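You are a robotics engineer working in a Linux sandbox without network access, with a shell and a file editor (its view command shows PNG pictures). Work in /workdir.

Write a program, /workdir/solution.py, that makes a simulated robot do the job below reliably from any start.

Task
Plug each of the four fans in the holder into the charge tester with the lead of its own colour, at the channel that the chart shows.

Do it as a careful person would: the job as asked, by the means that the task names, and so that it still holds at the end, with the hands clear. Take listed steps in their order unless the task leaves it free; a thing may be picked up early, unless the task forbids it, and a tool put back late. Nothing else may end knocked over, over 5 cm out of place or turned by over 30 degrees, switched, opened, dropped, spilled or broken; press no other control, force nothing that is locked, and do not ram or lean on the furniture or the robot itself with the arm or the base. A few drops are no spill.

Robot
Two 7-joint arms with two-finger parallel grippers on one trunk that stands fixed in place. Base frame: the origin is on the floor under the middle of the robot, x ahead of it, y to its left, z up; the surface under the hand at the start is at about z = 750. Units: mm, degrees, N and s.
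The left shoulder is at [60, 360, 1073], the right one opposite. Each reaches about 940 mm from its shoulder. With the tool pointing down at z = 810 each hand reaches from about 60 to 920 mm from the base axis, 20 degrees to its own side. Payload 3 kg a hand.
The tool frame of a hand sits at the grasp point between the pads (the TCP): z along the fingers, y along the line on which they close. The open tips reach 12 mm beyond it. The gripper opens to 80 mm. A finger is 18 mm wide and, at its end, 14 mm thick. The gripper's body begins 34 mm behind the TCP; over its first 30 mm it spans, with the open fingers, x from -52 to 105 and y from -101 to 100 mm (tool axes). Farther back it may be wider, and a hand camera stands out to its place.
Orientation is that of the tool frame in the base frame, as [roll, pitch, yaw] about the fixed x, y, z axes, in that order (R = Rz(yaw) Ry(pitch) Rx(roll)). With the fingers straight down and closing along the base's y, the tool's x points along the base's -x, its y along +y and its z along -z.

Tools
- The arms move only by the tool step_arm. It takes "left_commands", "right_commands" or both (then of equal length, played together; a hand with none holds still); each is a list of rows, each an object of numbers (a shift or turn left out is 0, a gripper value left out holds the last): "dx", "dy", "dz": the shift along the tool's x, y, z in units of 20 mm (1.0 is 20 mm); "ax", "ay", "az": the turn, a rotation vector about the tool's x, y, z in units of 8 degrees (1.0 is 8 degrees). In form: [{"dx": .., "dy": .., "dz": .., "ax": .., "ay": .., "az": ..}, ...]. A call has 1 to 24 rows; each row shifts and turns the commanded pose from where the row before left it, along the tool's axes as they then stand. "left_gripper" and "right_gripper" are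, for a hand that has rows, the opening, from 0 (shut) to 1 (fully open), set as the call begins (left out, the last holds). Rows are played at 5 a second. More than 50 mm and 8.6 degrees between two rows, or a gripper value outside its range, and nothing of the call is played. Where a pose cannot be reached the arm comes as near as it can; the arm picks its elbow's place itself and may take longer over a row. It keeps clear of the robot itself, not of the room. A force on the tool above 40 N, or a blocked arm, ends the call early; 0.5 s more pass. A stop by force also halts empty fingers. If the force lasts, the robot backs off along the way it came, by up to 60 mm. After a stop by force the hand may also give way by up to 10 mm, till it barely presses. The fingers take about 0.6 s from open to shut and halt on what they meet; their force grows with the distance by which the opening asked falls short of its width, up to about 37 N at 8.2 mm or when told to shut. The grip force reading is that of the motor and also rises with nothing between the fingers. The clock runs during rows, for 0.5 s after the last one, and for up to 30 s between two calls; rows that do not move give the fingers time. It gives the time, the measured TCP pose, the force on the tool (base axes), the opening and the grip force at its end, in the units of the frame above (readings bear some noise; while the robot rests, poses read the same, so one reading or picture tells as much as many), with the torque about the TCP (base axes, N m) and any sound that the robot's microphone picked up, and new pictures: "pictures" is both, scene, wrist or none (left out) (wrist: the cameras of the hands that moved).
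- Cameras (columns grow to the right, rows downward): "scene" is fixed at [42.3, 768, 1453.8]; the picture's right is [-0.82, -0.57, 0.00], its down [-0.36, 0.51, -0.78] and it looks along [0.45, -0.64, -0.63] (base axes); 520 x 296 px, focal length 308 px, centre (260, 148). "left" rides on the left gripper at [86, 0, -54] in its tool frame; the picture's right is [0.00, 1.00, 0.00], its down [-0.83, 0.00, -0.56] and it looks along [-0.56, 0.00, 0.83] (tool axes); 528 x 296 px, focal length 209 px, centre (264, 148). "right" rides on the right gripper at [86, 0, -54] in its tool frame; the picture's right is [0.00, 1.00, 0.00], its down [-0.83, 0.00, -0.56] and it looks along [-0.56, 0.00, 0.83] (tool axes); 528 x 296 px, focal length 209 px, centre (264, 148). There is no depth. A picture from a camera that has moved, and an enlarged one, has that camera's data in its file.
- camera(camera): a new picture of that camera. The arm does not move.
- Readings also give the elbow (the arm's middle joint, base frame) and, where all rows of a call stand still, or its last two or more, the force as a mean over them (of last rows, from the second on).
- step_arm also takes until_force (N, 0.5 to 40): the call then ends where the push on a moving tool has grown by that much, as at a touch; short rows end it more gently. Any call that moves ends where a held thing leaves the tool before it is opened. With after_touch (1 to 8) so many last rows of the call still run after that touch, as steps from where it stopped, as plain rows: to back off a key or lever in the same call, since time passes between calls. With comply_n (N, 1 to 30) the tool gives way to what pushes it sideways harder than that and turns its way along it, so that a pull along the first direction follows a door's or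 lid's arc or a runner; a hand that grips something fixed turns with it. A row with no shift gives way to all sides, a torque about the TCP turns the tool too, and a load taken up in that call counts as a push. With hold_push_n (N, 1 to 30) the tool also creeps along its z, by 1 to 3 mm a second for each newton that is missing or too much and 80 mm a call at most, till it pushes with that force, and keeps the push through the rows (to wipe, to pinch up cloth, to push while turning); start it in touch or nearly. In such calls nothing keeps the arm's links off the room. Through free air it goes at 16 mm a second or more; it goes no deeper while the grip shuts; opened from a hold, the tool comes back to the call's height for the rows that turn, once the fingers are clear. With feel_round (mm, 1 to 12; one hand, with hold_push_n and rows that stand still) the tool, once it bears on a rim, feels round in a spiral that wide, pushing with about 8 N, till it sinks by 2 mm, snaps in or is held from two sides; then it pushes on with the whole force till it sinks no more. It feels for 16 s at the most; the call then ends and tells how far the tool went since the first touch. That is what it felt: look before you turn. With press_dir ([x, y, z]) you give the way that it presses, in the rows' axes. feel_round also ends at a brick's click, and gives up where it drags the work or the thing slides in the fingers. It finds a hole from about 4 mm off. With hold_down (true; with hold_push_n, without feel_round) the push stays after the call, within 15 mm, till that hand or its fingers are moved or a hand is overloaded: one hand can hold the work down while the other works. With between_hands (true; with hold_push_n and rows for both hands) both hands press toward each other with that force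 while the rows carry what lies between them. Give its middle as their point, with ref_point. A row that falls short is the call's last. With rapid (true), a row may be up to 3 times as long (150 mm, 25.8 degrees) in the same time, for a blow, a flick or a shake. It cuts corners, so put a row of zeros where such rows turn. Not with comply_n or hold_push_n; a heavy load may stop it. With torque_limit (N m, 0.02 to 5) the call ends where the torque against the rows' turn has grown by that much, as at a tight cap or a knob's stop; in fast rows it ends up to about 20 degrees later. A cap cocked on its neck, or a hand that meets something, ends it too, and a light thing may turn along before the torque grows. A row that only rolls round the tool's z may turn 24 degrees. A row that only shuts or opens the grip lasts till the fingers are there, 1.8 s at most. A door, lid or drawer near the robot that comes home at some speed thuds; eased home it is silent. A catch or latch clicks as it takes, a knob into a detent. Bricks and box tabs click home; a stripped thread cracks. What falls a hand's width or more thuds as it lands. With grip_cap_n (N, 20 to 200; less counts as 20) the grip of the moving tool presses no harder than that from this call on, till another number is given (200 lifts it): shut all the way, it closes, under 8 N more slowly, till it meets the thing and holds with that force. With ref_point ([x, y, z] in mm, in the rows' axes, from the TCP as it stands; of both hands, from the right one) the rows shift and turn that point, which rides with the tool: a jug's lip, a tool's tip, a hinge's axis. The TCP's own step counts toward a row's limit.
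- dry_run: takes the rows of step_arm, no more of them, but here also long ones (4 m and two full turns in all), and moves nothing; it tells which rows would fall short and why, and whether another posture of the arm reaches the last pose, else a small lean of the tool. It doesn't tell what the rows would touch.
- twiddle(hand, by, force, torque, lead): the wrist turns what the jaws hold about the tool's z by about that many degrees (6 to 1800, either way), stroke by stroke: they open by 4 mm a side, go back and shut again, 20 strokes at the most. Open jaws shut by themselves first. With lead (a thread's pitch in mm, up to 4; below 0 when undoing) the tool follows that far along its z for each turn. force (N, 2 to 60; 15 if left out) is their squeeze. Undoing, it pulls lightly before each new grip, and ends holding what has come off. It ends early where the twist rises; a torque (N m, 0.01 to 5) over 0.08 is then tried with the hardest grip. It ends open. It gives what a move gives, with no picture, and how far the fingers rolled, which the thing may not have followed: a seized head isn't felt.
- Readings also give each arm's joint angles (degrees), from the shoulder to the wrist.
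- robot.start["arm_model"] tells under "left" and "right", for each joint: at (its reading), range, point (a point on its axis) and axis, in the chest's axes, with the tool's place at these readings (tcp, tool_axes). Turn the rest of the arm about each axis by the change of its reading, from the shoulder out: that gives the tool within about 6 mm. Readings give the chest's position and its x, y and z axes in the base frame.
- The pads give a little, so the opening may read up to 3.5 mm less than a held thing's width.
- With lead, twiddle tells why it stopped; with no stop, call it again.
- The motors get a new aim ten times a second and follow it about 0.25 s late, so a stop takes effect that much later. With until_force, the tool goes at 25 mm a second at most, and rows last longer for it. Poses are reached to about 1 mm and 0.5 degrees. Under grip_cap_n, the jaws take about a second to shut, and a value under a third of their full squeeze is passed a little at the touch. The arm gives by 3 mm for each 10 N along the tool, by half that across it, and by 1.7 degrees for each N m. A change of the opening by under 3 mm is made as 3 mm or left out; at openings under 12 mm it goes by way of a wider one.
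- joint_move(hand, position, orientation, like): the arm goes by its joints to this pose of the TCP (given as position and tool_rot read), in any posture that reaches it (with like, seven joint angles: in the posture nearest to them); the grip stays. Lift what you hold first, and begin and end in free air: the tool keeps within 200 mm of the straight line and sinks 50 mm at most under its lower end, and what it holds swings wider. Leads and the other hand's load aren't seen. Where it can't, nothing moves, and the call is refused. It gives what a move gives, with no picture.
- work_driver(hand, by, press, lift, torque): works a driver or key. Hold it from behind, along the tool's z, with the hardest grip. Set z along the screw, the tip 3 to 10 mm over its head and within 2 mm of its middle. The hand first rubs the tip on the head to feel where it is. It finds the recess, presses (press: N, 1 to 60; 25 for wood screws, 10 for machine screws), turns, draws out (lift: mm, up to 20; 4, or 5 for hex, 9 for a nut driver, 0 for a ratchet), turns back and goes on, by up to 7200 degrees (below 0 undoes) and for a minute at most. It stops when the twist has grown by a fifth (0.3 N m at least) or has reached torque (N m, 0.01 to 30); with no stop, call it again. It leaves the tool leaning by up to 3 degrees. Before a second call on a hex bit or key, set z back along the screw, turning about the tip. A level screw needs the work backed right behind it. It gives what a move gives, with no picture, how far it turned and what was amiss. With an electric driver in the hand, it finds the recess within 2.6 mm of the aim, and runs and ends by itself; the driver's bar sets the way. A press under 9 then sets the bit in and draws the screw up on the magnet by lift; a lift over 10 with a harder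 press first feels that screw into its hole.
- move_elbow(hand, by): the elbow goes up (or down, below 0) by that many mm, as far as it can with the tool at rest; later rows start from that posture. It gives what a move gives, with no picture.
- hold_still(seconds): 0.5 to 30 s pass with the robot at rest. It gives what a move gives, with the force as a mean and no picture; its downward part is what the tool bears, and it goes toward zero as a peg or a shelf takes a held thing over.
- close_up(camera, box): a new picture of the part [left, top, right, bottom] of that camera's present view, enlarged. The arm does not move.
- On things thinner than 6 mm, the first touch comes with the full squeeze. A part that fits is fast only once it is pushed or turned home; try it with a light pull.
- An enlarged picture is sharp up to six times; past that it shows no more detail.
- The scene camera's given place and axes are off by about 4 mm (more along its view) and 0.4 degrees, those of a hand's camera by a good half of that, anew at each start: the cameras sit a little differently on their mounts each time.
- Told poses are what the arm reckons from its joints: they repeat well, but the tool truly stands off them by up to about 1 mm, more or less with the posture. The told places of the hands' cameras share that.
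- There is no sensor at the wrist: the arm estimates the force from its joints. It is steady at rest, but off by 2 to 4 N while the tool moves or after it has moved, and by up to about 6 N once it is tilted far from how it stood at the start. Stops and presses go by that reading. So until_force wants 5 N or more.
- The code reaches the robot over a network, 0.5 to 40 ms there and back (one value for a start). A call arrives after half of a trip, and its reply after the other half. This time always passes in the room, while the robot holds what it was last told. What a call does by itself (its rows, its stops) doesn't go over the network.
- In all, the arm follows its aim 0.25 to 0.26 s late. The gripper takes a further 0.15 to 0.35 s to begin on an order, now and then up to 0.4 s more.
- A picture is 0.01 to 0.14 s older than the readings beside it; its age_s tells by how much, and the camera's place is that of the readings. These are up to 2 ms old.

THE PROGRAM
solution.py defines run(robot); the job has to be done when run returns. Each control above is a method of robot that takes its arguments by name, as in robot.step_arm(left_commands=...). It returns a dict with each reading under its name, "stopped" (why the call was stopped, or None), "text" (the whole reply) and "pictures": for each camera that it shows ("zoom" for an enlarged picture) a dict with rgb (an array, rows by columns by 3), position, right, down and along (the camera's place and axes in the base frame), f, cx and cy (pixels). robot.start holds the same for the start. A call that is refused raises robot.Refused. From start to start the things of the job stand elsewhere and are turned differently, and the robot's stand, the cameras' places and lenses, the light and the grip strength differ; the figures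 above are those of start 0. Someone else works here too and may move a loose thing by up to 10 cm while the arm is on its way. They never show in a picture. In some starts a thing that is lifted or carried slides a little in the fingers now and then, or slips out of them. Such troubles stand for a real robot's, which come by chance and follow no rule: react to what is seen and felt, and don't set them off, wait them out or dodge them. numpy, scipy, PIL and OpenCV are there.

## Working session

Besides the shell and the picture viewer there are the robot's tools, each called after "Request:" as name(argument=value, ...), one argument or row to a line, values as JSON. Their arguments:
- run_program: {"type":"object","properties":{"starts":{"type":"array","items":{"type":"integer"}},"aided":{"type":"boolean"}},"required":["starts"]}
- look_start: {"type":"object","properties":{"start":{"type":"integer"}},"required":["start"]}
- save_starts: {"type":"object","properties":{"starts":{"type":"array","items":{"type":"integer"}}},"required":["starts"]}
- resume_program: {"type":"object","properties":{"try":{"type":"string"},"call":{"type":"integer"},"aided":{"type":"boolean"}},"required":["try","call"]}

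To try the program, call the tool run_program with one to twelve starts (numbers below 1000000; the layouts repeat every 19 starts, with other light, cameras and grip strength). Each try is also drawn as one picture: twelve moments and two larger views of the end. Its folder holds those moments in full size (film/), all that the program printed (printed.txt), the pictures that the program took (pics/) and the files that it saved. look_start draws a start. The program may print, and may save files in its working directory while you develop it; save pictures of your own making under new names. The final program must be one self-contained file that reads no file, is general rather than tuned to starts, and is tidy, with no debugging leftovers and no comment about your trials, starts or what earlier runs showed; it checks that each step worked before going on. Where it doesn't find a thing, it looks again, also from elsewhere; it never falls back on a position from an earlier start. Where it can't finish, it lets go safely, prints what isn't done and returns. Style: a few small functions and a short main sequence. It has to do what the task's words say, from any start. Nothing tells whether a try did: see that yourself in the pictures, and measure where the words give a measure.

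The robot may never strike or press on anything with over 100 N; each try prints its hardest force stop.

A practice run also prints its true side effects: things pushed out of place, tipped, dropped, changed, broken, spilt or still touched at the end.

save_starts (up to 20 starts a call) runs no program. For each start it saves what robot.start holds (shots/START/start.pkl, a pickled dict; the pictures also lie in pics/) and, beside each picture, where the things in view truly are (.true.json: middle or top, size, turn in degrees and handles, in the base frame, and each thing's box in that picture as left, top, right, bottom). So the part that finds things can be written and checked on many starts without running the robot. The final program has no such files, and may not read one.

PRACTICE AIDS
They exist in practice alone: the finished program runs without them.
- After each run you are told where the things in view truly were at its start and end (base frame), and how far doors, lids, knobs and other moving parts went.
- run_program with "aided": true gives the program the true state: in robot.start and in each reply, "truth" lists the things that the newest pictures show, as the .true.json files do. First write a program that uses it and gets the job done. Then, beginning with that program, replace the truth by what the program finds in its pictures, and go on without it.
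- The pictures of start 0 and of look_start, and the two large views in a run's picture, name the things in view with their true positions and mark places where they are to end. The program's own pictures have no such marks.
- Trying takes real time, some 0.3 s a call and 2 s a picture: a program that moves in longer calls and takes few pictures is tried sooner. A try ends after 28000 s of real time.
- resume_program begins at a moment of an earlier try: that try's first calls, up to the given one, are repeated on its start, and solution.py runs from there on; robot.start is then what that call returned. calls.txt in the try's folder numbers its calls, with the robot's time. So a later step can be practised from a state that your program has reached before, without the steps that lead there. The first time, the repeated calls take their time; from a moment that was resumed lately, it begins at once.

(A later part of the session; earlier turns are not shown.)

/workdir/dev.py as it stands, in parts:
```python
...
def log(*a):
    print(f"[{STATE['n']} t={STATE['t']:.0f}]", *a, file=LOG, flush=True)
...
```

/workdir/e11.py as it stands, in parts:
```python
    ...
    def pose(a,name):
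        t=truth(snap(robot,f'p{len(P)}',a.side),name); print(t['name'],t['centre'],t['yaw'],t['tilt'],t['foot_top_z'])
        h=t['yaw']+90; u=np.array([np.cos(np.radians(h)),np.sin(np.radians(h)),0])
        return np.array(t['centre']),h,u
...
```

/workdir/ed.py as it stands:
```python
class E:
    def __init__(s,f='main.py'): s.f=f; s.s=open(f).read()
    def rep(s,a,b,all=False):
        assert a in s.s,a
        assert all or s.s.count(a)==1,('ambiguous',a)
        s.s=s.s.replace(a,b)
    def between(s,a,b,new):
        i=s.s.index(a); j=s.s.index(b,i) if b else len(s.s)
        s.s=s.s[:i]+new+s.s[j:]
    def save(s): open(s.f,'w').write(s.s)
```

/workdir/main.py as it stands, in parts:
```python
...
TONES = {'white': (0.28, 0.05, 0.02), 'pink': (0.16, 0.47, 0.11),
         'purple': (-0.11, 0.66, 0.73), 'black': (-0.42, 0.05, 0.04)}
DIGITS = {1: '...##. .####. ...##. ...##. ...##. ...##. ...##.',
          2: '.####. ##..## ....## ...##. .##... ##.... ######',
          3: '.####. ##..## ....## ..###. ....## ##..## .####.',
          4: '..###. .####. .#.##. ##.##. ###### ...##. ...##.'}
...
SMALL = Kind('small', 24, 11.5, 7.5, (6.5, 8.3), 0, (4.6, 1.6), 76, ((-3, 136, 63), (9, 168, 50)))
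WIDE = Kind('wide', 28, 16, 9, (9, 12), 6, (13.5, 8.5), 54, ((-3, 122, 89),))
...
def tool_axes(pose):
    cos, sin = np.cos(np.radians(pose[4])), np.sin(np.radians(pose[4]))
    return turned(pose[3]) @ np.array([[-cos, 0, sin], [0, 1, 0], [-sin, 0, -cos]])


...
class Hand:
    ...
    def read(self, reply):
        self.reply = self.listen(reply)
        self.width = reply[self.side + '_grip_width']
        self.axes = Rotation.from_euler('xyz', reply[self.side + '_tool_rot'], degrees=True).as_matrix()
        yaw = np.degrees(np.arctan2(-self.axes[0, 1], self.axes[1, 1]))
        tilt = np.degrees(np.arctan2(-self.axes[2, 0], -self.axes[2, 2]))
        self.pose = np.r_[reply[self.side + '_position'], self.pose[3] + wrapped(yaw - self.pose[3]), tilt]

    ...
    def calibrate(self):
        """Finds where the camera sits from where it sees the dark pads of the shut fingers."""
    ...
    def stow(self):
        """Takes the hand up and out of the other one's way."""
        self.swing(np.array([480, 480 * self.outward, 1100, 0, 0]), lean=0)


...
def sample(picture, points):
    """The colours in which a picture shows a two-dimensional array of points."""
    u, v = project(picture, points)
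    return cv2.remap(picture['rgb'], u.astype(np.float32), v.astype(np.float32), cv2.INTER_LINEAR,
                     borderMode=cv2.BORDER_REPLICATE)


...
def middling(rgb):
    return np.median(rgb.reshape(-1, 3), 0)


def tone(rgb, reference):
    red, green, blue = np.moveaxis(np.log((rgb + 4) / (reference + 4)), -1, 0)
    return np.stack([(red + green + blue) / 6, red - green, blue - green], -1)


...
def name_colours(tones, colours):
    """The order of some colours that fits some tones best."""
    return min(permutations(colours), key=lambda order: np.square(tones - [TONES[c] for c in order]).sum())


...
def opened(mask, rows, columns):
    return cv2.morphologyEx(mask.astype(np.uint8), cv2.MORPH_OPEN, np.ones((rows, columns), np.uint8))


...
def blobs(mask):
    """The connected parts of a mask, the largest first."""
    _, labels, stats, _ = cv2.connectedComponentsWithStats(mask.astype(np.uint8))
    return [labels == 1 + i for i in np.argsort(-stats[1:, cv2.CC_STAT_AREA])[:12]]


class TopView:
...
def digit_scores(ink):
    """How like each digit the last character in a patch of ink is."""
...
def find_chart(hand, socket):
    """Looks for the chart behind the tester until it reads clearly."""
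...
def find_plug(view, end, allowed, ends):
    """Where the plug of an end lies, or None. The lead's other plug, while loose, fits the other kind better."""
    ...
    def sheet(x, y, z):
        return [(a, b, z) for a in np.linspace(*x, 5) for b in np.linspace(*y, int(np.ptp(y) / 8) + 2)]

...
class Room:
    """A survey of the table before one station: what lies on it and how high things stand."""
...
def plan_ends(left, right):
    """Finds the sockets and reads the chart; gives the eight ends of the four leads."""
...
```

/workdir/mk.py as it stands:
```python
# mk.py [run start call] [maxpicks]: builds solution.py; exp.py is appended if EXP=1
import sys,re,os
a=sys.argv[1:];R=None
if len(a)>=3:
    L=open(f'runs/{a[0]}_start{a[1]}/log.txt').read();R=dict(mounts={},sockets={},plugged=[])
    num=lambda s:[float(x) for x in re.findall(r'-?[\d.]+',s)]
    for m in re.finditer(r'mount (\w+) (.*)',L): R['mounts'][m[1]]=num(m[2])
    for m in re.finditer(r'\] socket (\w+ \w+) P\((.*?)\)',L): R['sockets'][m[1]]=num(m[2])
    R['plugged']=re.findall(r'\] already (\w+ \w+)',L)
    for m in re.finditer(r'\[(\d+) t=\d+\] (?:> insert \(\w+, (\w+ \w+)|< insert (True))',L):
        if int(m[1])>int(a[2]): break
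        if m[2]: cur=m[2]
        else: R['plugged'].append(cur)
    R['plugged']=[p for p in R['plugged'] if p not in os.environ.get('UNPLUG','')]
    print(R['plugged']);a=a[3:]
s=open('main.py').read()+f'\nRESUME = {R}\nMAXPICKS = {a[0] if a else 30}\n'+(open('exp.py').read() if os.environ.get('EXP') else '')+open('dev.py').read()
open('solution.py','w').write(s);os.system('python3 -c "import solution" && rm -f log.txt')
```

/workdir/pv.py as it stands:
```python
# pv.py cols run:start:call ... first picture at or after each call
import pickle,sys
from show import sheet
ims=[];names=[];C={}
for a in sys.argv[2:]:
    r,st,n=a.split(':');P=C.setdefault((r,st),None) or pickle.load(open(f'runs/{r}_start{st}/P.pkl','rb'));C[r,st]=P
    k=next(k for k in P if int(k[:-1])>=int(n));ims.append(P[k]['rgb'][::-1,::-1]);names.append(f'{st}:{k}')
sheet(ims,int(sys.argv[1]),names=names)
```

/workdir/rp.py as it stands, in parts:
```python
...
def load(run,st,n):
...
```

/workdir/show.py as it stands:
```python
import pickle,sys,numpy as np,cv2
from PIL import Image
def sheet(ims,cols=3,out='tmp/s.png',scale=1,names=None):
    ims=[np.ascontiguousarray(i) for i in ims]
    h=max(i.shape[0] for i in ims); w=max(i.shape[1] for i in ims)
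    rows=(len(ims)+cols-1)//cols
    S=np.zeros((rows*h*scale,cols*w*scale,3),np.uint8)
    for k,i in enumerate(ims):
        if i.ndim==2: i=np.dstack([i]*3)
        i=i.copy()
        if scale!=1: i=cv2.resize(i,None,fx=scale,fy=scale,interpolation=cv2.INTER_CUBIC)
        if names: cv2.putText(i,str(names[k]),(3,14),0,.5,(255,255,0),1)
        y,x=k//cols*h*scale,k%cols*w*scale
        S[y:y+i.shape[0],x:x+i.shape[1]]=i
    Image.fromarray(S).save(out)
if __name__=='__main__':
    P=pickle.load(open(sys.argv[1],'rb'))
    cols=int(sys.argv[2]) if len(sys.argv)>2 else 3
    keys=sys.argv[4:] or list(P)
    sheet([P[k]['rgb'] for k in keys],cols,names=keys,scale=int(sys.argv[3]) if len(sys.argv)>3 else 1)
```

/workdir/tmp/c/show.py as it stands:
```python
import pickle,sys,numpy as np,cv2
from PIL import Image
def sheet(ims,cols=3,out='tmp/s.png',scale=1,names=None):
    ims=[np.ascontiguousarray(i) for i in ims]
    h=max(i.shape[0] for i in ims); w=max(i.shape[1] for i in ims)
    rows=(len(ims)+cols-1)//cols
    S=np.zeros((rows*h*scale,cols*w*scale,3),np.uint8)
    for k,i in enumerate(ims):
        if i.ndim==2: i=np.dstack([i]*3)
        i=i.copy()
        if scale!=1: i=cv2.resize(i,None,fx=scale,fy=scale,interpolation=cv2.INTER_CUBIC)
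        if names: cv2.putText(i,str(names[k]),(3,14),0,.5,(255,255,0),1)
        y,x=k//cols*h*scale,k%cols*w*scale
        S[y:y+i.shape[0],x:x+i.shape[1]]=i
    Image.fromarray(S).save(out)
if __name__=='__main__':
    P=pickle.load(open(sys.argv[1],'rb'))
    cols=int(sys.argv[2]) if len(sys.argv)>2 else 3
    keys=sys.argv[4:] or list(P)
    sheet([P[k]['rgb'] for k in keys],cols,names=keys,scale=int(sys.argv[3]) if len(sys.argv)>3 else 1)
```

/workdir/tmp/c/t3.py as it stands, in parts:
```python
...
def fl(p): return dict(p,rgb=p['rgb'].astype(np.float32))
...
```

```bash
cd /workdir && python3 sm.py 030; cut -c1-170 runs/030_start6/log.txt | grep -v "   \. " ; cut -c1-170 runs/030_start46/log.txt | grep -v "   \. "; python3 pv.py 3 030:6:20 030:6:22 030:6:24 030:6:26 030:6:28 030:6:30
```

```text
030_start19 |46 sbl(373,373,94)S0 OK |73 spu(459,370,86)P15 >(375,378) |96 spu(376,380,98)S0 OKf |120 swh(405,308,98)P-15 >(375,378) |142 spi(394,492,86)S0 OK |170 swh(372,375,86)S0 OKf |199 wpu(438,-133,-94)P15 >(334,-120) |221 wwh(453,-61,-60)P25 >(318,-48) |242 wpu(334,-117,-101)S6 OKf |271 wpi(394,-5,-94)S6 >(334,-128) |295 wwh(318,-54,-102)S6 OKf |324 wbl(384,-149,-90)S6 OK |352 wpi(332,-130,-94)S6 OK ph ph ph ph ph ph ph ph |end 800s cpu 70
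030_start26 |44 sbl(368,425,90)S0 OKf |72 spu(458,389,86)P15 >(375,386) |95 spu(377,389,105)S0 OKf |125 swh(427,332,86)P-15 >(375,386) |148 spi(276,315,94)S25 MISS |157 spi(276,315,98)S25 OKff |191 swh(374,383,94)S0 OKf |219 wpu(433,-135,-86)P15 >(318,-96) |241 wpu(316,-97,-105)S6 OKf |270 wwh(439,-64,-75)P15 >(310,-40) |292 wwh(310,-36,-116)S6 MISS |305 wwh(310,-36,-120)F-6 OKf |335 wbl(378,-124,-83)P-15 >(318,-96) |357 wbl(321,-91,-102)S6 OKf |386 wpi(348,-115,-79)S6 OKf ph ph ph ph ph ph ph ph |end 866s cpu 71
030_start33 |44 sbl(482,508,75)P15 >(374,427) STOP@54 |67 sbl(457,510,86)P15 MISS |80 sbl(458,509,82)P25 MISS |92 TUG sbl(453,460,764,-52,15) |108 sbl(318,464,116)S0 OK |135 spu(444,418,79)P15 >(366,435) |157 spu(366,438,94)S0 !40N@168 !40N@169 OKf |194 spi(300,367,86)P-25 >(382,379) |217 spi(382,375,83)S0 OKf |246 swh(398,484,116)S0 OKf |274 wpu(460,-38,-79)P15 >(342,-38) |296 wpu(343,-34,-94)S6 OKf |325 wbl(387,-2,-94)S6 >(350,-38) |351 wwh(416,-30,-94)P-15 >(326,10) |377 wwh(325,10,-116)F-6 pitch95 OKf |406 wbl(349,-40,-98)S6 OKf |436 wpi(288,-62,-94)S6 OKf ph ph ph ph ph ph ph ph |end 972s cpu 97
030_start40 |45 sbl(430,347,98)S0 OK |73 spu(563,362,86)P15 >(451,344) |94 spu(451,345,105)S0 OK |123 spi(499,374,79)S0 OKf |152 swh(507,299,90)P-15 >(451,296) STOP@161 |174 swh(502,300,94)S0 !40N@185 OKf |205 wpu(550,-136,-86)P15 >(435,-194) |227 wpu(436,-198,-98)S6 OKf |257 wwh(507,-129,-86)S25 FAILff >(483,-98) |299 wwh(482,-98,-90)S6 OKf |328 wpi(404,-143,-102)S6 >(435,-178) |353 wbl(483,-160,-60)S6 OKf |381 wpi(434,-182,-94)S6 OK ph ph ph ph ph ph ph ph |end 872s cpu 63
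030_start41 |43 sbl(404,389,86)S0 OK |72 spu(469,385,86)P-15 >(384,370) |94 spu(383,371,109)S0 OKf |123 swh(432,307,101)S0 >(392,378) |148 spi(440,439,98)S0 OK |176 swh(392,378,98)S0 OKf |205 wpi(509,-38,-71)P15 >(433,-144) |227 wpu(502,-147,-86)P15 >(393,-184) |248 wpu(396,-178,-94)S6 OKf |278 wwh(397,-72,-90)S6 OKf |306 wbl(351,-127,-82)S6 OKf |336 wpi(435,-139,-82)S6 OKf ph ph ph ph ph ph ph ph |end 819s cpu 66
030_start42 |52 sbl(262,305,86)P-35 >(382,362) |74 sbl(383,363,83)S0 OK |101 spu(443,381,98)P15 >(374,394) |121 spu(377,395,101)S0 OK |147 swh(424,313,86)P-15 >(382,378) |175 spi(283,377,90)P-25 !40N@181 >(366,282) |197 spi(380,295,49)S15 OKf |227 swh(380,376,98)S0 OKf |256 wwh(478,-75,-82)P25 >(352,-56) |277 wpu(456,-130,-82)P15 >(392,-128) |300 wpu(394,-128,-86)S6 OKf |331 wwh(356,-57,-109)S6 OKf |361 wpi(264,-112,-97)S6 >(352,-136) |387 wbl(294,-171,-98)S6 OKf |415 wpi(352,-132,-90)S6 OKf ph ph ph ph ph ph ph ph |end 900s cpu 77
030_start43 |43 sbl(407,355,86)S0 !40N@54 OKf |73 spu(469,276,90)P15 >(366,278) |95 spu(366,278,97)S0 !40N@105 OK |124 spi(336,343,86)S0 OKf |153 swh(421,271,86)P-15 >(358,254) |176 swh(354,253,113)S0 OK |204 wpu(470,-192,-71)P25 >(384,-228) |226 wpu(386,-228,-90)S6 OKf |256 wwh(418,-180,-86)P-15 >(392,-132) |277 wwh(392,-128,-90)S6 OKf |305 wpi(300,-178,-94)S6 >(392,-244) |331 wbl(372,-188,-98)S6 OKf |361 wpi(468,-248,-109)P25 >(352,-236) |384 wpi(340,-238,-120)S6 OKf ph ph ph ph ph ph ph ph |end 861s cpu 68
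030_start46 |end 76s cpu 2
030_start47 |44 spu(486,300,86)P15 >(398,384) |65 sbl(366,288,90)S0 OKf |93 spu(400,386,90)S0 OK |120 spi(260,270,94)S25 OKf |150 swh(478,410,82)P15 >(382,384) |171 swh(382,392,109)S0 OKf |201 wpu(467,-142,-94)P25 >(391,-153) |223 wpu(391,-160,-105)S6 OKf |252 wwh(424,-109,-94)P-15 >(367,-97) |275 wwh(368,-94,-98)S6 OK |302 wbl(363,-214,-90)S6 OK |329 wpi(290,-173,-94)S6 OK ph ph ph ph ph ph ph ph |end 774s cpu 63
030_start6 |end 41s cpu 1
[2 t=3]    pic 2l [198 196 330 270]
[2 t=3] mount left [86.06, -4.33, -55.1]
[4 t=6]    pic 4r [198 196 330 270]
[4 t=6] mount right [85.37, 0.62, -52.51]
[5 t=7] > find_sockets (right, wide) 
[7 t=9]    pic 7r None
[9 t=12]    pic 9r [ 60.  34. 466. 262.]
[12 t=15]    pic 12r [198. 154. 330. 228.]
[15 t=17]    pic 15r [198. 154. 330. 228.]
[18 t=20]    pic 18r [196. 153. 328. 227.]
[21 t=22]    pic 21r [197. 154. 329. 228.]
[21 t=22] < find_sockets ((P([509.1 -19.  796.5] -0), P([509.  -73.1 796.5] -0), P([ 509.1 -127.1  796.5] -0), P([ 508.9 -180.9  796.5] -0)), [[-0.2 -0.3  0.2]
 [-0.2 -0.3  0.2]
 [-0.2 -0.3  0.3]
 [-0.2 -0.3  0.2]])
[21 t=22] > find_chart (right, P([509.1 -19.  796.5] -0)) 
[23 t=25]    pic 23r [ 98.  51. 428. 236.]
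[25 t=26]    pic 25r [ 75.  24. 452. 236.]
[27 t=28]    pic 27r [ 74.  26. 452. 237.]
[29 t=30]    pic 29r [ 76.  24. 453. 236.]
[31 t=32]    pic 31r [ 44.   0. 484. 247.]
[35 t=41] cpu 1.488894546
[2 t=3]    pic 2l [198 196 330 270]
[2 t=3] mount left [84.91, -1.21, -64.02]
[4 t=5]    pic 4r [198 196 330 270]
[4 t=5] mount right [83.8, 1.22, -52.6]
[5 t=7] > find_sockets (right, wide) 
[7 t=9]    pic 7r None
[9 t=12]    pic 9r [ 60.  33. 466. 261.]
[11 t=13]    pic 11r [196. 152. 328. 226.]
[13 t=15]    pic 13r [197. 152. 329. 226.]
[16 t=17]    pic 16r [196. 151. 328. 225.]
[19 t=20]    pic 19r [196. 153. 328. 227.]
[19 t=20] < find_sockets ((P([509.2 -18.6 796.5] -0), P([509.1 -72.9 796.5] -0), P([ 509.3 -126.6  796.5] -0), P([ 509.1 -181.   796.5] -0)), [[-0.2 -0.3  0.3]
 [-0.2 -0.1  0.3]
 [-0.2 -0.3  0.3]
 [-0.2 -0.3  0.3]])
[19 t=20] > find_chart (right, P([509.2 -18.6 796.5] -0)) 
[21 t=22]    pic 21r [ 98.  49. 428. 234.]
[21 t=22] < find_chart ~
[22 t=26] > find_sockets (left, small) 
[24 t=28]    pic 24l None
[26 t=31]    pic 26l [ 62.  28. 468. 255.]
[29 t=35]    pic 29l [199. 143. 331. 217.]
[31 t=37]    pic 31l None
[33 t=39]    pic 33l [ 62.  27. 468. 255.]
[36 t=43]    pic 36l [199. 142. 331. 216.]
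[38 t=45]    pic 38l None
[40 t=47]    pic 40l [ 62.  27. 468. 255.]
[43 t=50]    pic 43l [200. 143. 332. 217.]
[45 t=54]    pic 45l None
[47 t=56]    pic 47l [ 62.  27. 468. 255.]
[49 t=58]    pic 49l [200. 143. 332. 217.]
[51 t=61]    pic 51l None
[53 t=63]    pic 53l [ 62.  27. 468. 255.]
[55 t=65]    pic 55l [200. 142. 332. 216.]
[60 t=76] cpu 2.093886919
```

View /workdir/tmp/s.png

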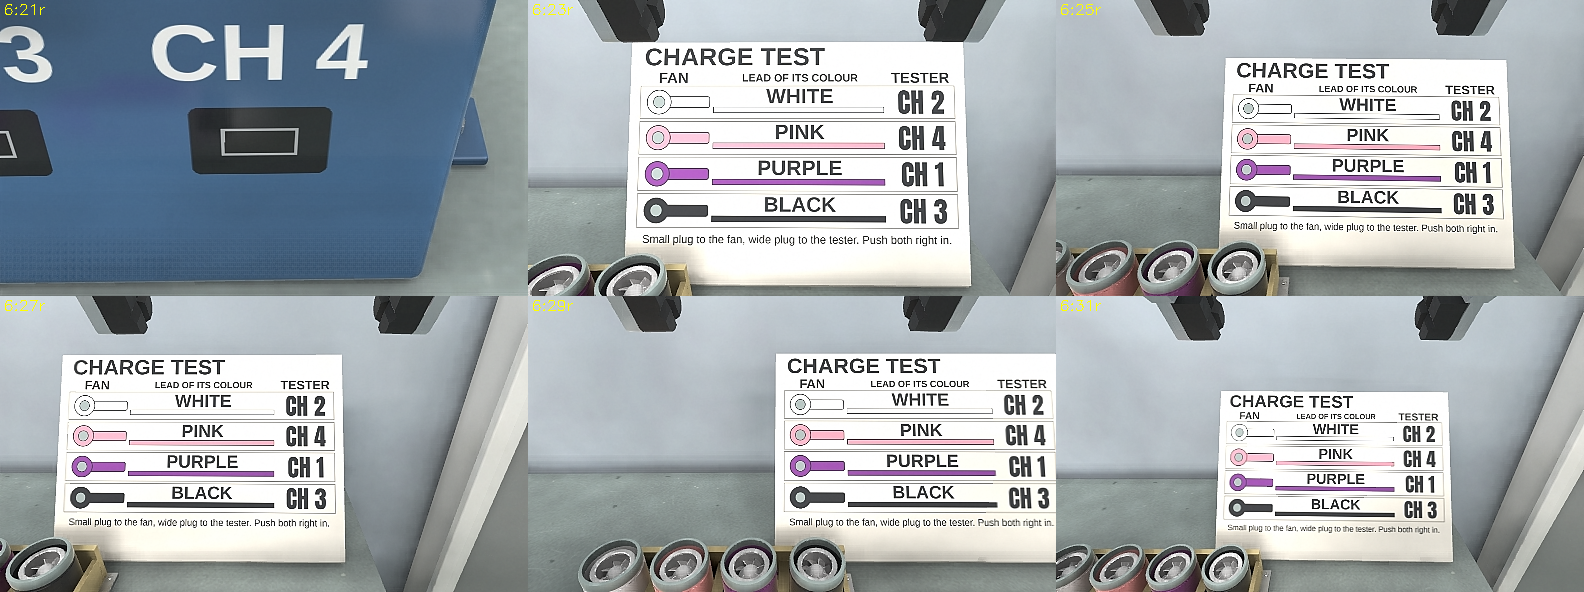

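```bash
cd /workdir && python3 pv.py 3 030:46:2 030:46:4 030:46:26 030:46:29 030:6:2 030:33:2; grep -h "mount" runs/02[5-9]*/log.txt runs/030*/log.txt | sed 's/.*mount//' | tr '\n' ' '
```

```text
 left [88.22, -2.3, -55.99]  right [83.14, -3.61, -50.97]  left [84.02, 0.17, -53.72]  right [86.77, 1.19, -53.28]  left [84.02, -2.03, -50.68]  right [85.37, 1.02, -54.1]  left [84.69, -0.05, -53.12]  right [86.77, 1.85, -54.24]  left [85.37, -0.27, -53.35]  right [83.58, 1.24, -50.66]  left [83.36, 1.41, -55.52]  right [84.24, 0.2, -51.75]  left [87.98, -1.7, -56.66]  right [87.01, -0.36, -52.51]  left [84.69, -0.99, -51.49]  right [87.73, -1.16, -57.53]  left [84.69, 0.49, -55.34]  right [87.49, -1.64, -54.19]  left [88.97, -0.1, -56.06]  right [87.25, 1.92, -53.37]  left [84.91, -0.72, -53.96]  right [86.3, -0.38, -56.32]  left [86.77, -0.03, -56.33]  right [88.47, 0.41, -55.32]  left [83.36, 1.41, -55.52]  right [84.24, 0.2, -51.75]  left [86.77, -0.03, -56.33]  right [88.47, 0.41, -55.32]  left [83.14, -0.56, -49.33]  right [85.6, -1.3, -54.25]  left [83.8, -1.32, -50.65]  right [85.6, 1.55, -53.65]  left [84.91, 0.27, -51.83]  right [84.46, -1.4, -51.6]  left [87.01, 1.02, -54.34]  right [86.06, 0.35, -53.39]  left [80.84, -0.66, -49.16]  right [85.37, 0.92, -53.55]  left [83.36, -0.78, -51.06]  right [86.53, -0.91, -54.3]  left [82.5, -0.62, -52.87]  right [83.58, -0.37, -50.12]  left [84.46, 1.95, -54.16]  right [84.46, -0.17, -52.88]  left [86.06, -0.55, -54.95]  right [87.01, 1.32, -54.09]  left [86.06, 0.4, -54.0]  right [87.01, 0.36, -53.94]  left [82.08, 0.38, -48.54]  right [84.91, -1.81, -50.78]  left [87.98, -0.57, -54.5]  right [86.77, 3.53, -57.59]  left [81.87, -1.02, -51.46]  right [84.69, 1.88, -53.22]  left [82.93, -0.39, -48.18]  right [84.02, 0.81, -53.67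]  left [84.69, 0.44, -49.41]  right [82.5, 1.97, -50.62]  left [87.25, 0.79, -55.21]  right [90.77, -0.83, -58.23]  left [84.91, -1.21, -64.02]  right [83.8, 1.22, -52.6]  left [84.02, 1.84, -48.33]  right [84.02, -0.81, -55.58]  left [86.06, -4.33, -55.1]  right [85.37, 0.62, -52.51] 
```

View /workdir/tmp/s.png

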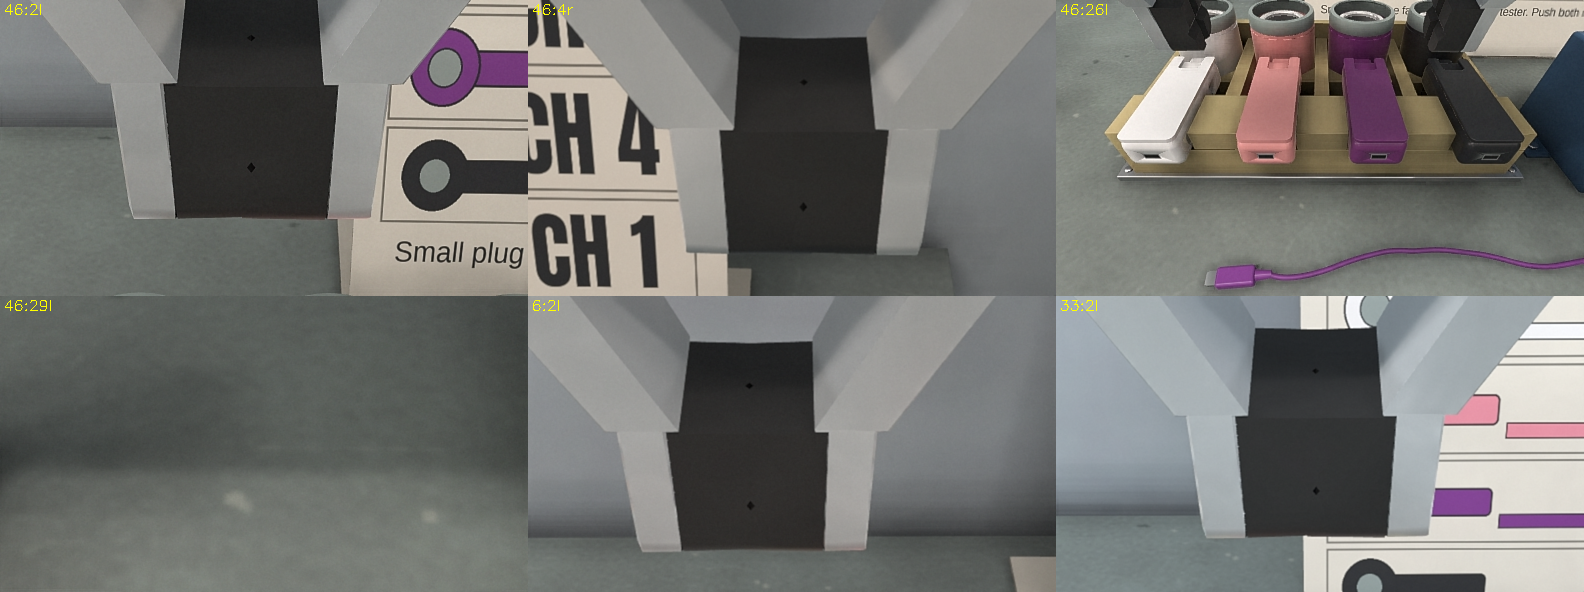

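```bash
cd /workdir && cat > t22.py <<'E'
from t3 import *
P=pickle.load(open('runs/030_start6/P.pkl','rb'));ims=[]
for k in ('23r','25r','31r'):
    p=fl(P[k]);rgb = cv2.resize(p['rgb'][::-1, ::-1], None, fx=2, fy=2)
    paper = cv2.morphologyEx(rgb, cv2.MORPH_CLOSE, np.ones((35, 35), np.uint8))
    darkness = 1 - rgb[..., 1] / (paper[..., 1] + 1)
    m=M.opened(darkness > 0.22, 5, 60)
    print(k,[(int(b.any(0).sum()),int(b.any(1).sum()),M.middling(rgb[b]),paper[b].mean()) for b in M.blobs(m)],np.percentile(paper,80))
    ims+=[cv2.resize(np.dstack([darkness.clip(0,1)*255,m*255,m*0]).astype(np.uint8),None,fx=.5,fy=.5)]
print(P['23r']['rgb'][::-1,::-1][138:152,270])
sheet(ims,3)
E
python3 t22.py
```

```text
23r [(347, 15, array([167. ,  95.5, 183.8], dtype=float32), np.float32(255.0)), (351, 14, array([74.8, 76.2, 79.2], dtype=float32), np.float32(255.0)), (99, 26, array([184.4,  99.6, 201. ], dtype=float32), np.float32(254.0839)), (98, 25, array([77.8, 79. , 81.9], dtype=float32), np.float32(253.28145)), (206, 7, array([252.7, 193.4, 211.5], dtype=float32), np.float32(255.0)), (87, 14, array([73.6, 77.1, 76.7], dtype=float32), np.float32(203.93468)), (88, 14, array([79.9, 86. , 84. ], dtype=float32), np.float32(218.90811)), (68, 7, array([114.5, 113.7, 112.6], dtype=float32), np.float32(226.7968)), (67, 6, array([127.9, 126.7, 125.7], dtype=float32), np.float32(239.25613)), (70, 5, array([69. , 55.5, 65.7], dtype=float32), np.float32(136.84978)), (35, 7, array([62.7, 66.2, 65.8], dtype=float32), np.float32(216.67108))] 255.0
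25r [(299, 15, array([66.8, 68. , 70.6], dtype=float32), np.float32(254.6726)), (414, 12, array([86.6, 90.9, 87.1], dtype=float32), np.float32(127.61058)), (298, 12, array([146.6,  87.2, 157.6], dtype=float32), np.float32(254.94759)), (298, 10, array([107.9, 113.9, 117. ], dtype=float32), np.float32(153.37949)), (84, 22, array([168.1,  90.8, 182.9], dtype=float32), np.float32(255.0)), (84, 21, array([71.2, 72.6, 75.2], dtype=float32), np.float32(255.0)), (142, 12, array([236.8, 176.7, 189.8], dtype=float32), np.float32(254.62552)), (148, 10, array([246.9, 183.7, 199.4], dtype=float32), np.float32(255.0)), (105, 7, array([58.9, 56.2, 49.8], dtype=float32), np.float32(148.68086)), (69, 10, array([254.2, 188. , 206.2], dtype=float32), np.float32(255.0)), (71, 9, array([73.2, 78.8, 76.8], dtype=float32), np.float32(204.51569)), (71, 9, array([71.7, 74.1, 74.8], dtype=float32), np.float32(193.80972))] 255.0
31r [(241, 12, array([65.8, 67. , 68.9], dtype=float32), np.float32(253.87805)), (240, 11, array([146.1,  90.4, 156.8], dtype=float32), np.float32(254.98402)), (178, 8, array([103.3, 108.6, 104.6], dtype=float32), np.float32(148.01233)), (67, 17, array([162.2,  91.2, 176.4], dtype=float32), np.float32(255.0)), (67, 16, array([72. , 73.2, 76. ], dtype=float32), np.float32(255.0)), (98, 9, array([98.1, 57. , 88.8], dtype=float32), np.float32(149.3954)), (90, 9, array([57.5, 56. , 51.3], dtype=float32), np.float32(173.42836)), (79, 8, array([235.5, 181.6, 197.3], dtype=float32), np.float32(255.0)), (110, 5, array([ 99.6, 103.6,  99. ], dtype=float32), np.float32(151.30478)), (39, 5, array([66.3, 65.8, 65.6], dtype=float32), np.float32(190.61314))] 250.6875
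[[172 171 170]
 [255 255 255]
 [255 255 255]
 [255 255 255]
 [221 204 206]
 [232 190 201]
 [255 200 217]
 [253 195 215]
 [251 199 218]
 [255 223 240]
 [ 76  53  62]
 [255 255 255]
 [255 255 255]
 [255 255 255]]
```

View /workdir/tmp/s.png

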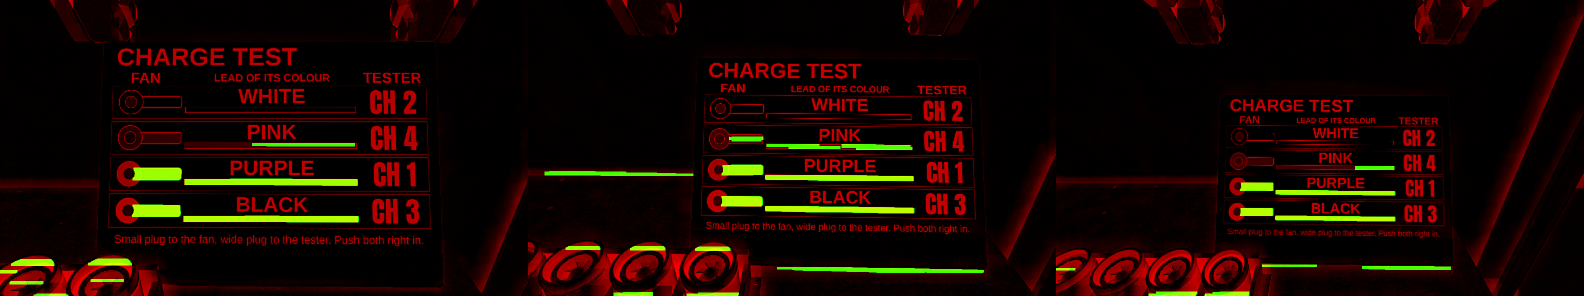

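```bash
cd /workdir && python3 - <<'E'
from ed import E
e=E()
e.between('''    def calibrate(self):''','''    def stow(self):''','''    def calibrate(self):
        """Finds where the camera sits from how it sees the dark pads of the shut fingers, which end in a step."""
        self.grip(0)
        y, z = np.arange(-16, 16, 0.05), np.arange(12, -18, -0.05)
        face = np.stack(np.broadcast_arrays(9.0, y, z[:, None]), -1)
        grey = sample(self.look([198, 196, 330, 270]), self.pose[:3] + face @ self.axes.T).mean(-1)
        across, middle = np.median(grey[120:260], 0), len(y) // 2
        bright = grey > (across[middle] + np.percentile(across, 85)) / 2
        left, right = y[middle - bright[:, middle::-1].argmax(1)], y[middle + bright[:, middle:].argmax(1)]
        for pads in blobs(abs(right - left - PADS[:, None] - 0.4) < 1.8)[:1]:
            rows = np.flatnonzero(pads)
            left, right = np.median(left[rows[-160:]]), np.median(right[rows[-160:]])
            seen = np.array([9, (left + right) / 2, z[rows[-1]]])
            self.mount = np.array([9, 0, -4.85]) - (seen - self.mount) * 16.6 / (right - left)

'''.replace("abs(right - left - PADS[:, None] - 0.4) < 1.8","abs(right - left - 17)[:, None] < 1.9"))
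e.between('''def read_chart(picture):''','''def find_chart(''','''def chart_bars(rgb, paper):
    """The three long coloured bars of the chart, or None."""
    red, green, _ = np.moveaxis(rgb / (paper + 1), -1, 0)
    bars = blobs(opened((green < 0.7) | (red - green > 0.05), 5, 60))
    bars = [bar for bar in bars if bar.any(0).sum() > max(160, 6 * bar.any(1).sum())]
    bars = [bar for bar in bars if paper[bar].mean() > 0.8 * np.percentile(paper, 80)]
    for three in combinations(bars, 3):
        columns = np.array([np.flatnonzero(bar.any(0))[[0, -1]] for bar in three])
        if np.ptp(columns, axis=0).max() < 0.15 * np.ptp(columns):
            return three
    return None


def read_chart(picture):
    """The channel of each colour: the number at the end of its bar. White gets the one left over."""
    rgb = cv2.resize(picture['rgb'][::-1, ::-1], None, fx=2, fy=2)
    paper = cv2.morphologyEx(rgb, cv2.MORPH_CLOSE, np.ones((35, 35), np.uint8))
    bars, darkness, scores = chart_bars(rgb, paper), 1 - rgb[..., 1] / (paper[..., 1] + 1), []
    for bar in bars or []:
        length, right = bar.any(0).sum(), np.flatnonzero(bar.any(0))[-1]
        row = np.nonzero(bar[:, right - 20:])[0].mean()
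        top, bottom = max(int(row - 0.16 * length), 0), int(row + 0.06 * length)
        patch = darkness[top:bottom, right + 4:right + int(0.42 * length)]
        scores.append(digit_scores(patch > 0.55 * patch.max()) if patch.size else None)
    if not bars or None in scores:
        return None
    tones = np.array([tone(middling(rgb[bar]), middling(paper[bar])) for bar in bars]) + TONES['white']
    colours = name_colours(tones, ('pink', 'purple', 'black')) + ('white',)
    channels = max(permutations(DIGITS), key=lambda order: sum(score[d] for score, d in zip(scores, order)))
    if all(score[d] == max(score.values()) > 0.4 for score, d in zip(scores, channels)):
        return dict(zip(colours, channels))
    return None


''')
e.rep("from itertools import permutations, product","from itertools import combinations, permutations, product")
e.save()
E
cat > fe.py <<'E'
# collects front-end pictures of all logged starts
import pickle,glob,re
D={}
for d in sorted(glob.glob('runs/0*_start*')):
    try: L=open(d+'/log.txt').read()
    except Exception: continue
    st=int(d.split('start')[1])
    if '> find_chart' not in L or int(d[5:8])<19: continue
    P=pickle.load(open(d+'/P.pkl','rb'))
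    ch=re.findall(r'pic (\w+)',L[L.index('> find_chart'):].split('< find_chart')[0])
    ms=re.findall(r'mount (\w+) (.*)',L)
    front=re.findall(r'pic (\w+)',L.split('> plug_in')[0])
    D[st]=dict(run=d,chart=[P[k] for k in ch],cal=[P['2l'],P['4r']],mounts=[eval(m[1]) for m in ms],front={k:P[k] for k in front})
pickle.dump(D,open('tmp/fe.pkl','wb'));print(sorted(D))
E
python3 fe.py
cat > t23.py <<'E'
from t3 import *
D=pickle.load(open('tmp/fe.pkl','rb'));rng=np.random.default_rng(0)
def aug(p,gain=1,blur=0,noise=0,cast=(1,1,1),shift=(0,0)):
    x=p['rgb'].astype(np.float32)
    if any(shift): x=cv2.warpAffine(x,np.float32([[1,0,shift[0]],[0,1,shift[1]]]),x.shape[1::-1],borderMode=cv2.BORDER_REPLICATE)
    x=(x*gain*np.array(cast)).clip(0,255).astype(np.float32)
    if blur: x=cv2.GaussianBlur(x,(0,0),blur)
    return dict(p,rgb=(x+noise*rng.standard_normal(x.shape)).clip(0,255).round().astype(np.float32))
class C(M.Hand):
    def __init__(s,p): s.p=p;s.mount=np.array([85.6,0,-53.7]);s.pose=p['pose'];s.axes=M.tool_axes(s.pose)
    def grip(s,*a):pass
    def look(s,box=None): return dict(s.p,position=s.pose[:3]+s.axes@s.mount)
def cal(p): h=C(p);h.calibrate();return h.mount
if __name__=='__main__':
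  E=[]
  for st,d in D.items():
    for p,m in zip(d['cal'],d['mounts']):
        n=cal(fl(p));E.append(n-m)
        if abs(n-m).max()>.7: print('cal',st,m,n)
        for o in (dict(gain=1.4),dict(gain=.6,noise=4),dict(blur=2),dict(shift=(0,35)),dict(shift=(0,-35)),dict(shift=(25,0)),dict(shift=(-25,0))):
            q=aug(p,**o)
            if 'shift' in o: q['cx']+=0;q['cy']+=0
            a=cal(q)
            if 'shift' in o:
                q['cx']+=o['shift'][0];q['cy']+=o['shift'][1];ok=abs(np.linalg.norm(a-n)-5)<2.5
            else: ok=abs(a-n).max()<1
            if not ok: print('  aug',st,o,n,a)
  print(np.median(E,0),np.std(E,0))
  want=dict(white=2,pink=4,purple=1,black=3)
  for o in (dict(),dict(gain=1.15),dict(gain=1.3),dict(gain=.6,noise=5),dict(blur=1),dict(blur=1.3,noise=4,gain=1.1),dict(cast=(1.1,1,.88),noise=3),dict(cast=(.9,1,1.1),noise=3)):
    R=[(st,i,M.read_chart(aug(p,**o))) for st,d in D.items() for i,p in enumerate(d['chart'])]
    print(o,len(R),'none',[r[:2] for r in R if r[2] is None],'WRONG',[r for r in R if r[2] and r[2]!=want])
E
python3 t23.py
```

```text
Traceback (most recent call last):
  File "/workdir/fe.py", line 13, in <module>
    D[st]=dict(run=d,chart=[P[k] for k in ch],cal=[P['2l'],P['4r']],mounts=[eval(m[1]) for m in ms],front={k:P[k] for k in front})
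                                                                            ~~~~^^^^^^
  File "<string>", line 1
    [ 83.6   0.9 -54.3]
      ^^^^^^^^^^^^^^^^
SyntaxError: invalid syntax. Perhaps you forgot a comma?
Traceback (most recent call last):
  File "/workdir/t23.py", line 2, in <module>
    D=pickle.load(open('tmp/fe.pkl','rb'));rng=np.random.default_rng(0)
                  ~~~~^^^^^^^^^^^^^^^^^^^
FileNotFoundError: [Errno 2] No such file or directory: 'tmp/fe.pkl'
```

```bash
cd /workdir && sed -i "s/eval(m\[1\])/[float(x) for x in re.findall(r'-?[\\\\d.]+',m[1])]/" fe.py && python3 fe.py && python3 t23.py
```

```text
[0, 1, 4, 6, 7, 10, 14, 19, 20, 21, 22, 24, 25, 26, 27, 28, 29, 30, 31, 32, 33, 34, 35, 36, 37, 39, 40, 41, 42, 43, 46, 47, 48]
  aug 14 {'shift': (25, 0)} [ 83.6  -0.8 -50.6] [ 83.6  -3.2 -50.7]
  aug 14 {'shift': (-25, 0)} [ 83.6  -0.8 -50.6] [ 83.6   1.7 -50.6]
  aug 4 {'shift': (-25, 0)} [ 84.2  -2.  -50.8] [ 84.5   0.5 -51. ]
  aug 0 {'shift': (25, 0)} [ 83.4  -3.6 -51.1] [ 83.3  -6.1 -51. ]
  aug 0 {'shift': (-25, 0)} [ 83.4  -3.6 -51.1] [ 83.4  -1.2 -51.1]
  aug 20 {'shift': (25, 0)} [ 84.    1.2 -50.9] [ 83.8  -1.2 -50.8]
  aug 20 {'shift': (-25, 0)} [ 84.    1.2 -50.9] [ 84.    3.7 -50.9]
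  aug 30 {'shift': (-25, 0)} [ 83.1  -0.6 -49.4] [ 83.1   1.9 -49.4]
  aug 31 {'shift': (25, 0)} [ 84.   -1.3 -50.7] [ 84.   -3.8 -50.7]
  aug 31 {'shift': (-25, 0)} [ 84.   -1.3 -50.7] [ 84.    1.2 -50.7]
  aug 35 {'shift': (25, 0)} [ 81.   -0.7 -49.3] [ 81.   -3.1 -49.3]
  aug 35 {'shift': (-25, 0)} [ 81.   -0.7 -49.3] [ 81.    1.7 -49.3]
  aug 36 {'shift': (-25, 0)} [ 83.6  -0.9 -51.2] [ 83.6   1.6 -51.2]
  aug 37 {'shift': (25, 0)} [ 83.6  -0.4 -50.1] [ 83.6  -2.8 -50.1]
  aug 37 {'shift': (-25, 0)} [ 83.6  -0.4 -50.1] [ 83.6   2.1 -50.1]
  aug 26 {'shift': (25, 0)} [ 82.1   0.4 -48.5] [ 82.3  -2.  -48.6]
  aug 26 {'shift': (-25, 0)} [ 82.1   0.4 -48.5] [ 82.1   2.8 -48.5]
  aug 40 {'shift': (25, 0)} [ 82.1  -1.  -51.6] [ 81.9  -3.5 -51.5]
  aug 40 {'shift': (-25, 0)} [ 82.1  -1.  -51.6] [ 82.1   1.4 -51.6]
  aug 41 {'shift': (25, 0)} [ 83.1  -0.4 -48.4] [ 82.8  -2.8 -48.2]
  aug 41 {'shift': (-25, 0)} [ 83.1  -0.4 -48.4] [ 83.1   2.  -48.4]
  aug 42 {'shift': (-25, 0)} [ 84.9   0.5 -49.5] [ 84.9   2.9 -49.5]
  aug 42 {'shift': (25, 0)} [ 82.5   2.  -50.6] [ 82.5  -0.5 -50.6]
  aug 42 {'shift': (-25, 0)} [ 82.5   2.  -50.6] [ 82.5   4.4 -50.7]
cal 46 [84.91, -1.21, -64.02] [ 84.9  -1.2 -48.6]
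  aug 46 {'shift': (25, 0)} [ 84.9  -1.2 -48.6] [ 84.9  -3.6 -48.6]
  aug 46 {'shift': (-25, 0)} [ 84.9  -1.2 -48.6] [ 84.8   1.3 -48.5]
  aug 47 {'shift': (25, 0)} [ 84.5   1.9 -48.5] [ 84.2  -0.5 -48.5]
  aug 47 {'shift': (-25, 0)} [ 84.5   1.9 -48.5] [ 84.2   4.3 -48.4]
[ 0.  0. -0.] [0.1 0.  1.9]
{} 37 none [] WRONG []
{'gain': 1.15} 37 none [(6, 4)] WRONG []
{'gain': 1.3} 37 none [(34, 0), (6, 0), (6, 1), (6, 2), (6, 3), (6, 4)] WRONG []
{'gain': 0.6, 'noise': 5} 37 none [] WRONG []
{'blur': 1} 37 none [(6, 4)] WRONG []
{'blur': 1.3, 'noise': 4, 'gain': 1.1} 37 none [(6, 1), (6, 4)] WRONG []
{'cast': (1.1, 1, 0.88), 'noise': 3} 37 none [] WRONG []
{'cast': (0.9, 1, 1.1), 'noise': 3} 37 none [] WRONG []
```

```bash
cd /workdir && cat > exp.py <<'E'

def do_job(left, right):
    left.calibrate()
    right.calibrate()
    ends = plan_ends(left, right)
    for hand, kind in ((left, SMALL), (right, WIDE)):
        room = Room(hand, ends, kind)
        for end in ends:
            if end.kind is kind: find_plug(room.view, end, room.table, ends)
        hand.stow()
    return []
E
cat > fs.py <<'E'
import re,sys,glob,numpy as np
for d in sorted(glob.glob(f'runs/{sys.argv[1]}_*')):
    L=open(d+'/log.txt').read();num=lambda s:[float(x) for x in re.findall(r'-?[\d.]+',s)]
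    S=np.array([num(m) for m in re.findall(r'\] socket .* err (.*)',L)]).reshape(-1,3)
    F=[]
    for m in re.finditer(r'  find (\w+ \w+) (.*)',L):
        e=re.search(r'err \[\s*(\S+)\s+(\S+?)\s*\] (\S+)',m[2])
        if not e: F.append('NF '+m[1])
        elif abs(float(e[1]))>7 or abs(float(e[2]))>5 or abs(float(e[3]))>10: F.append(f'{m[1]} {e.groups()}')
    print(d[5:],'pics',len(re.findall(r'pic ',L)),'sock',np.abs(S).max(0)[:2] if len(S) else None,F,'Traceback' in L or '')
E
EXP=1 python3 mk.py
```

```text
(no output)
```

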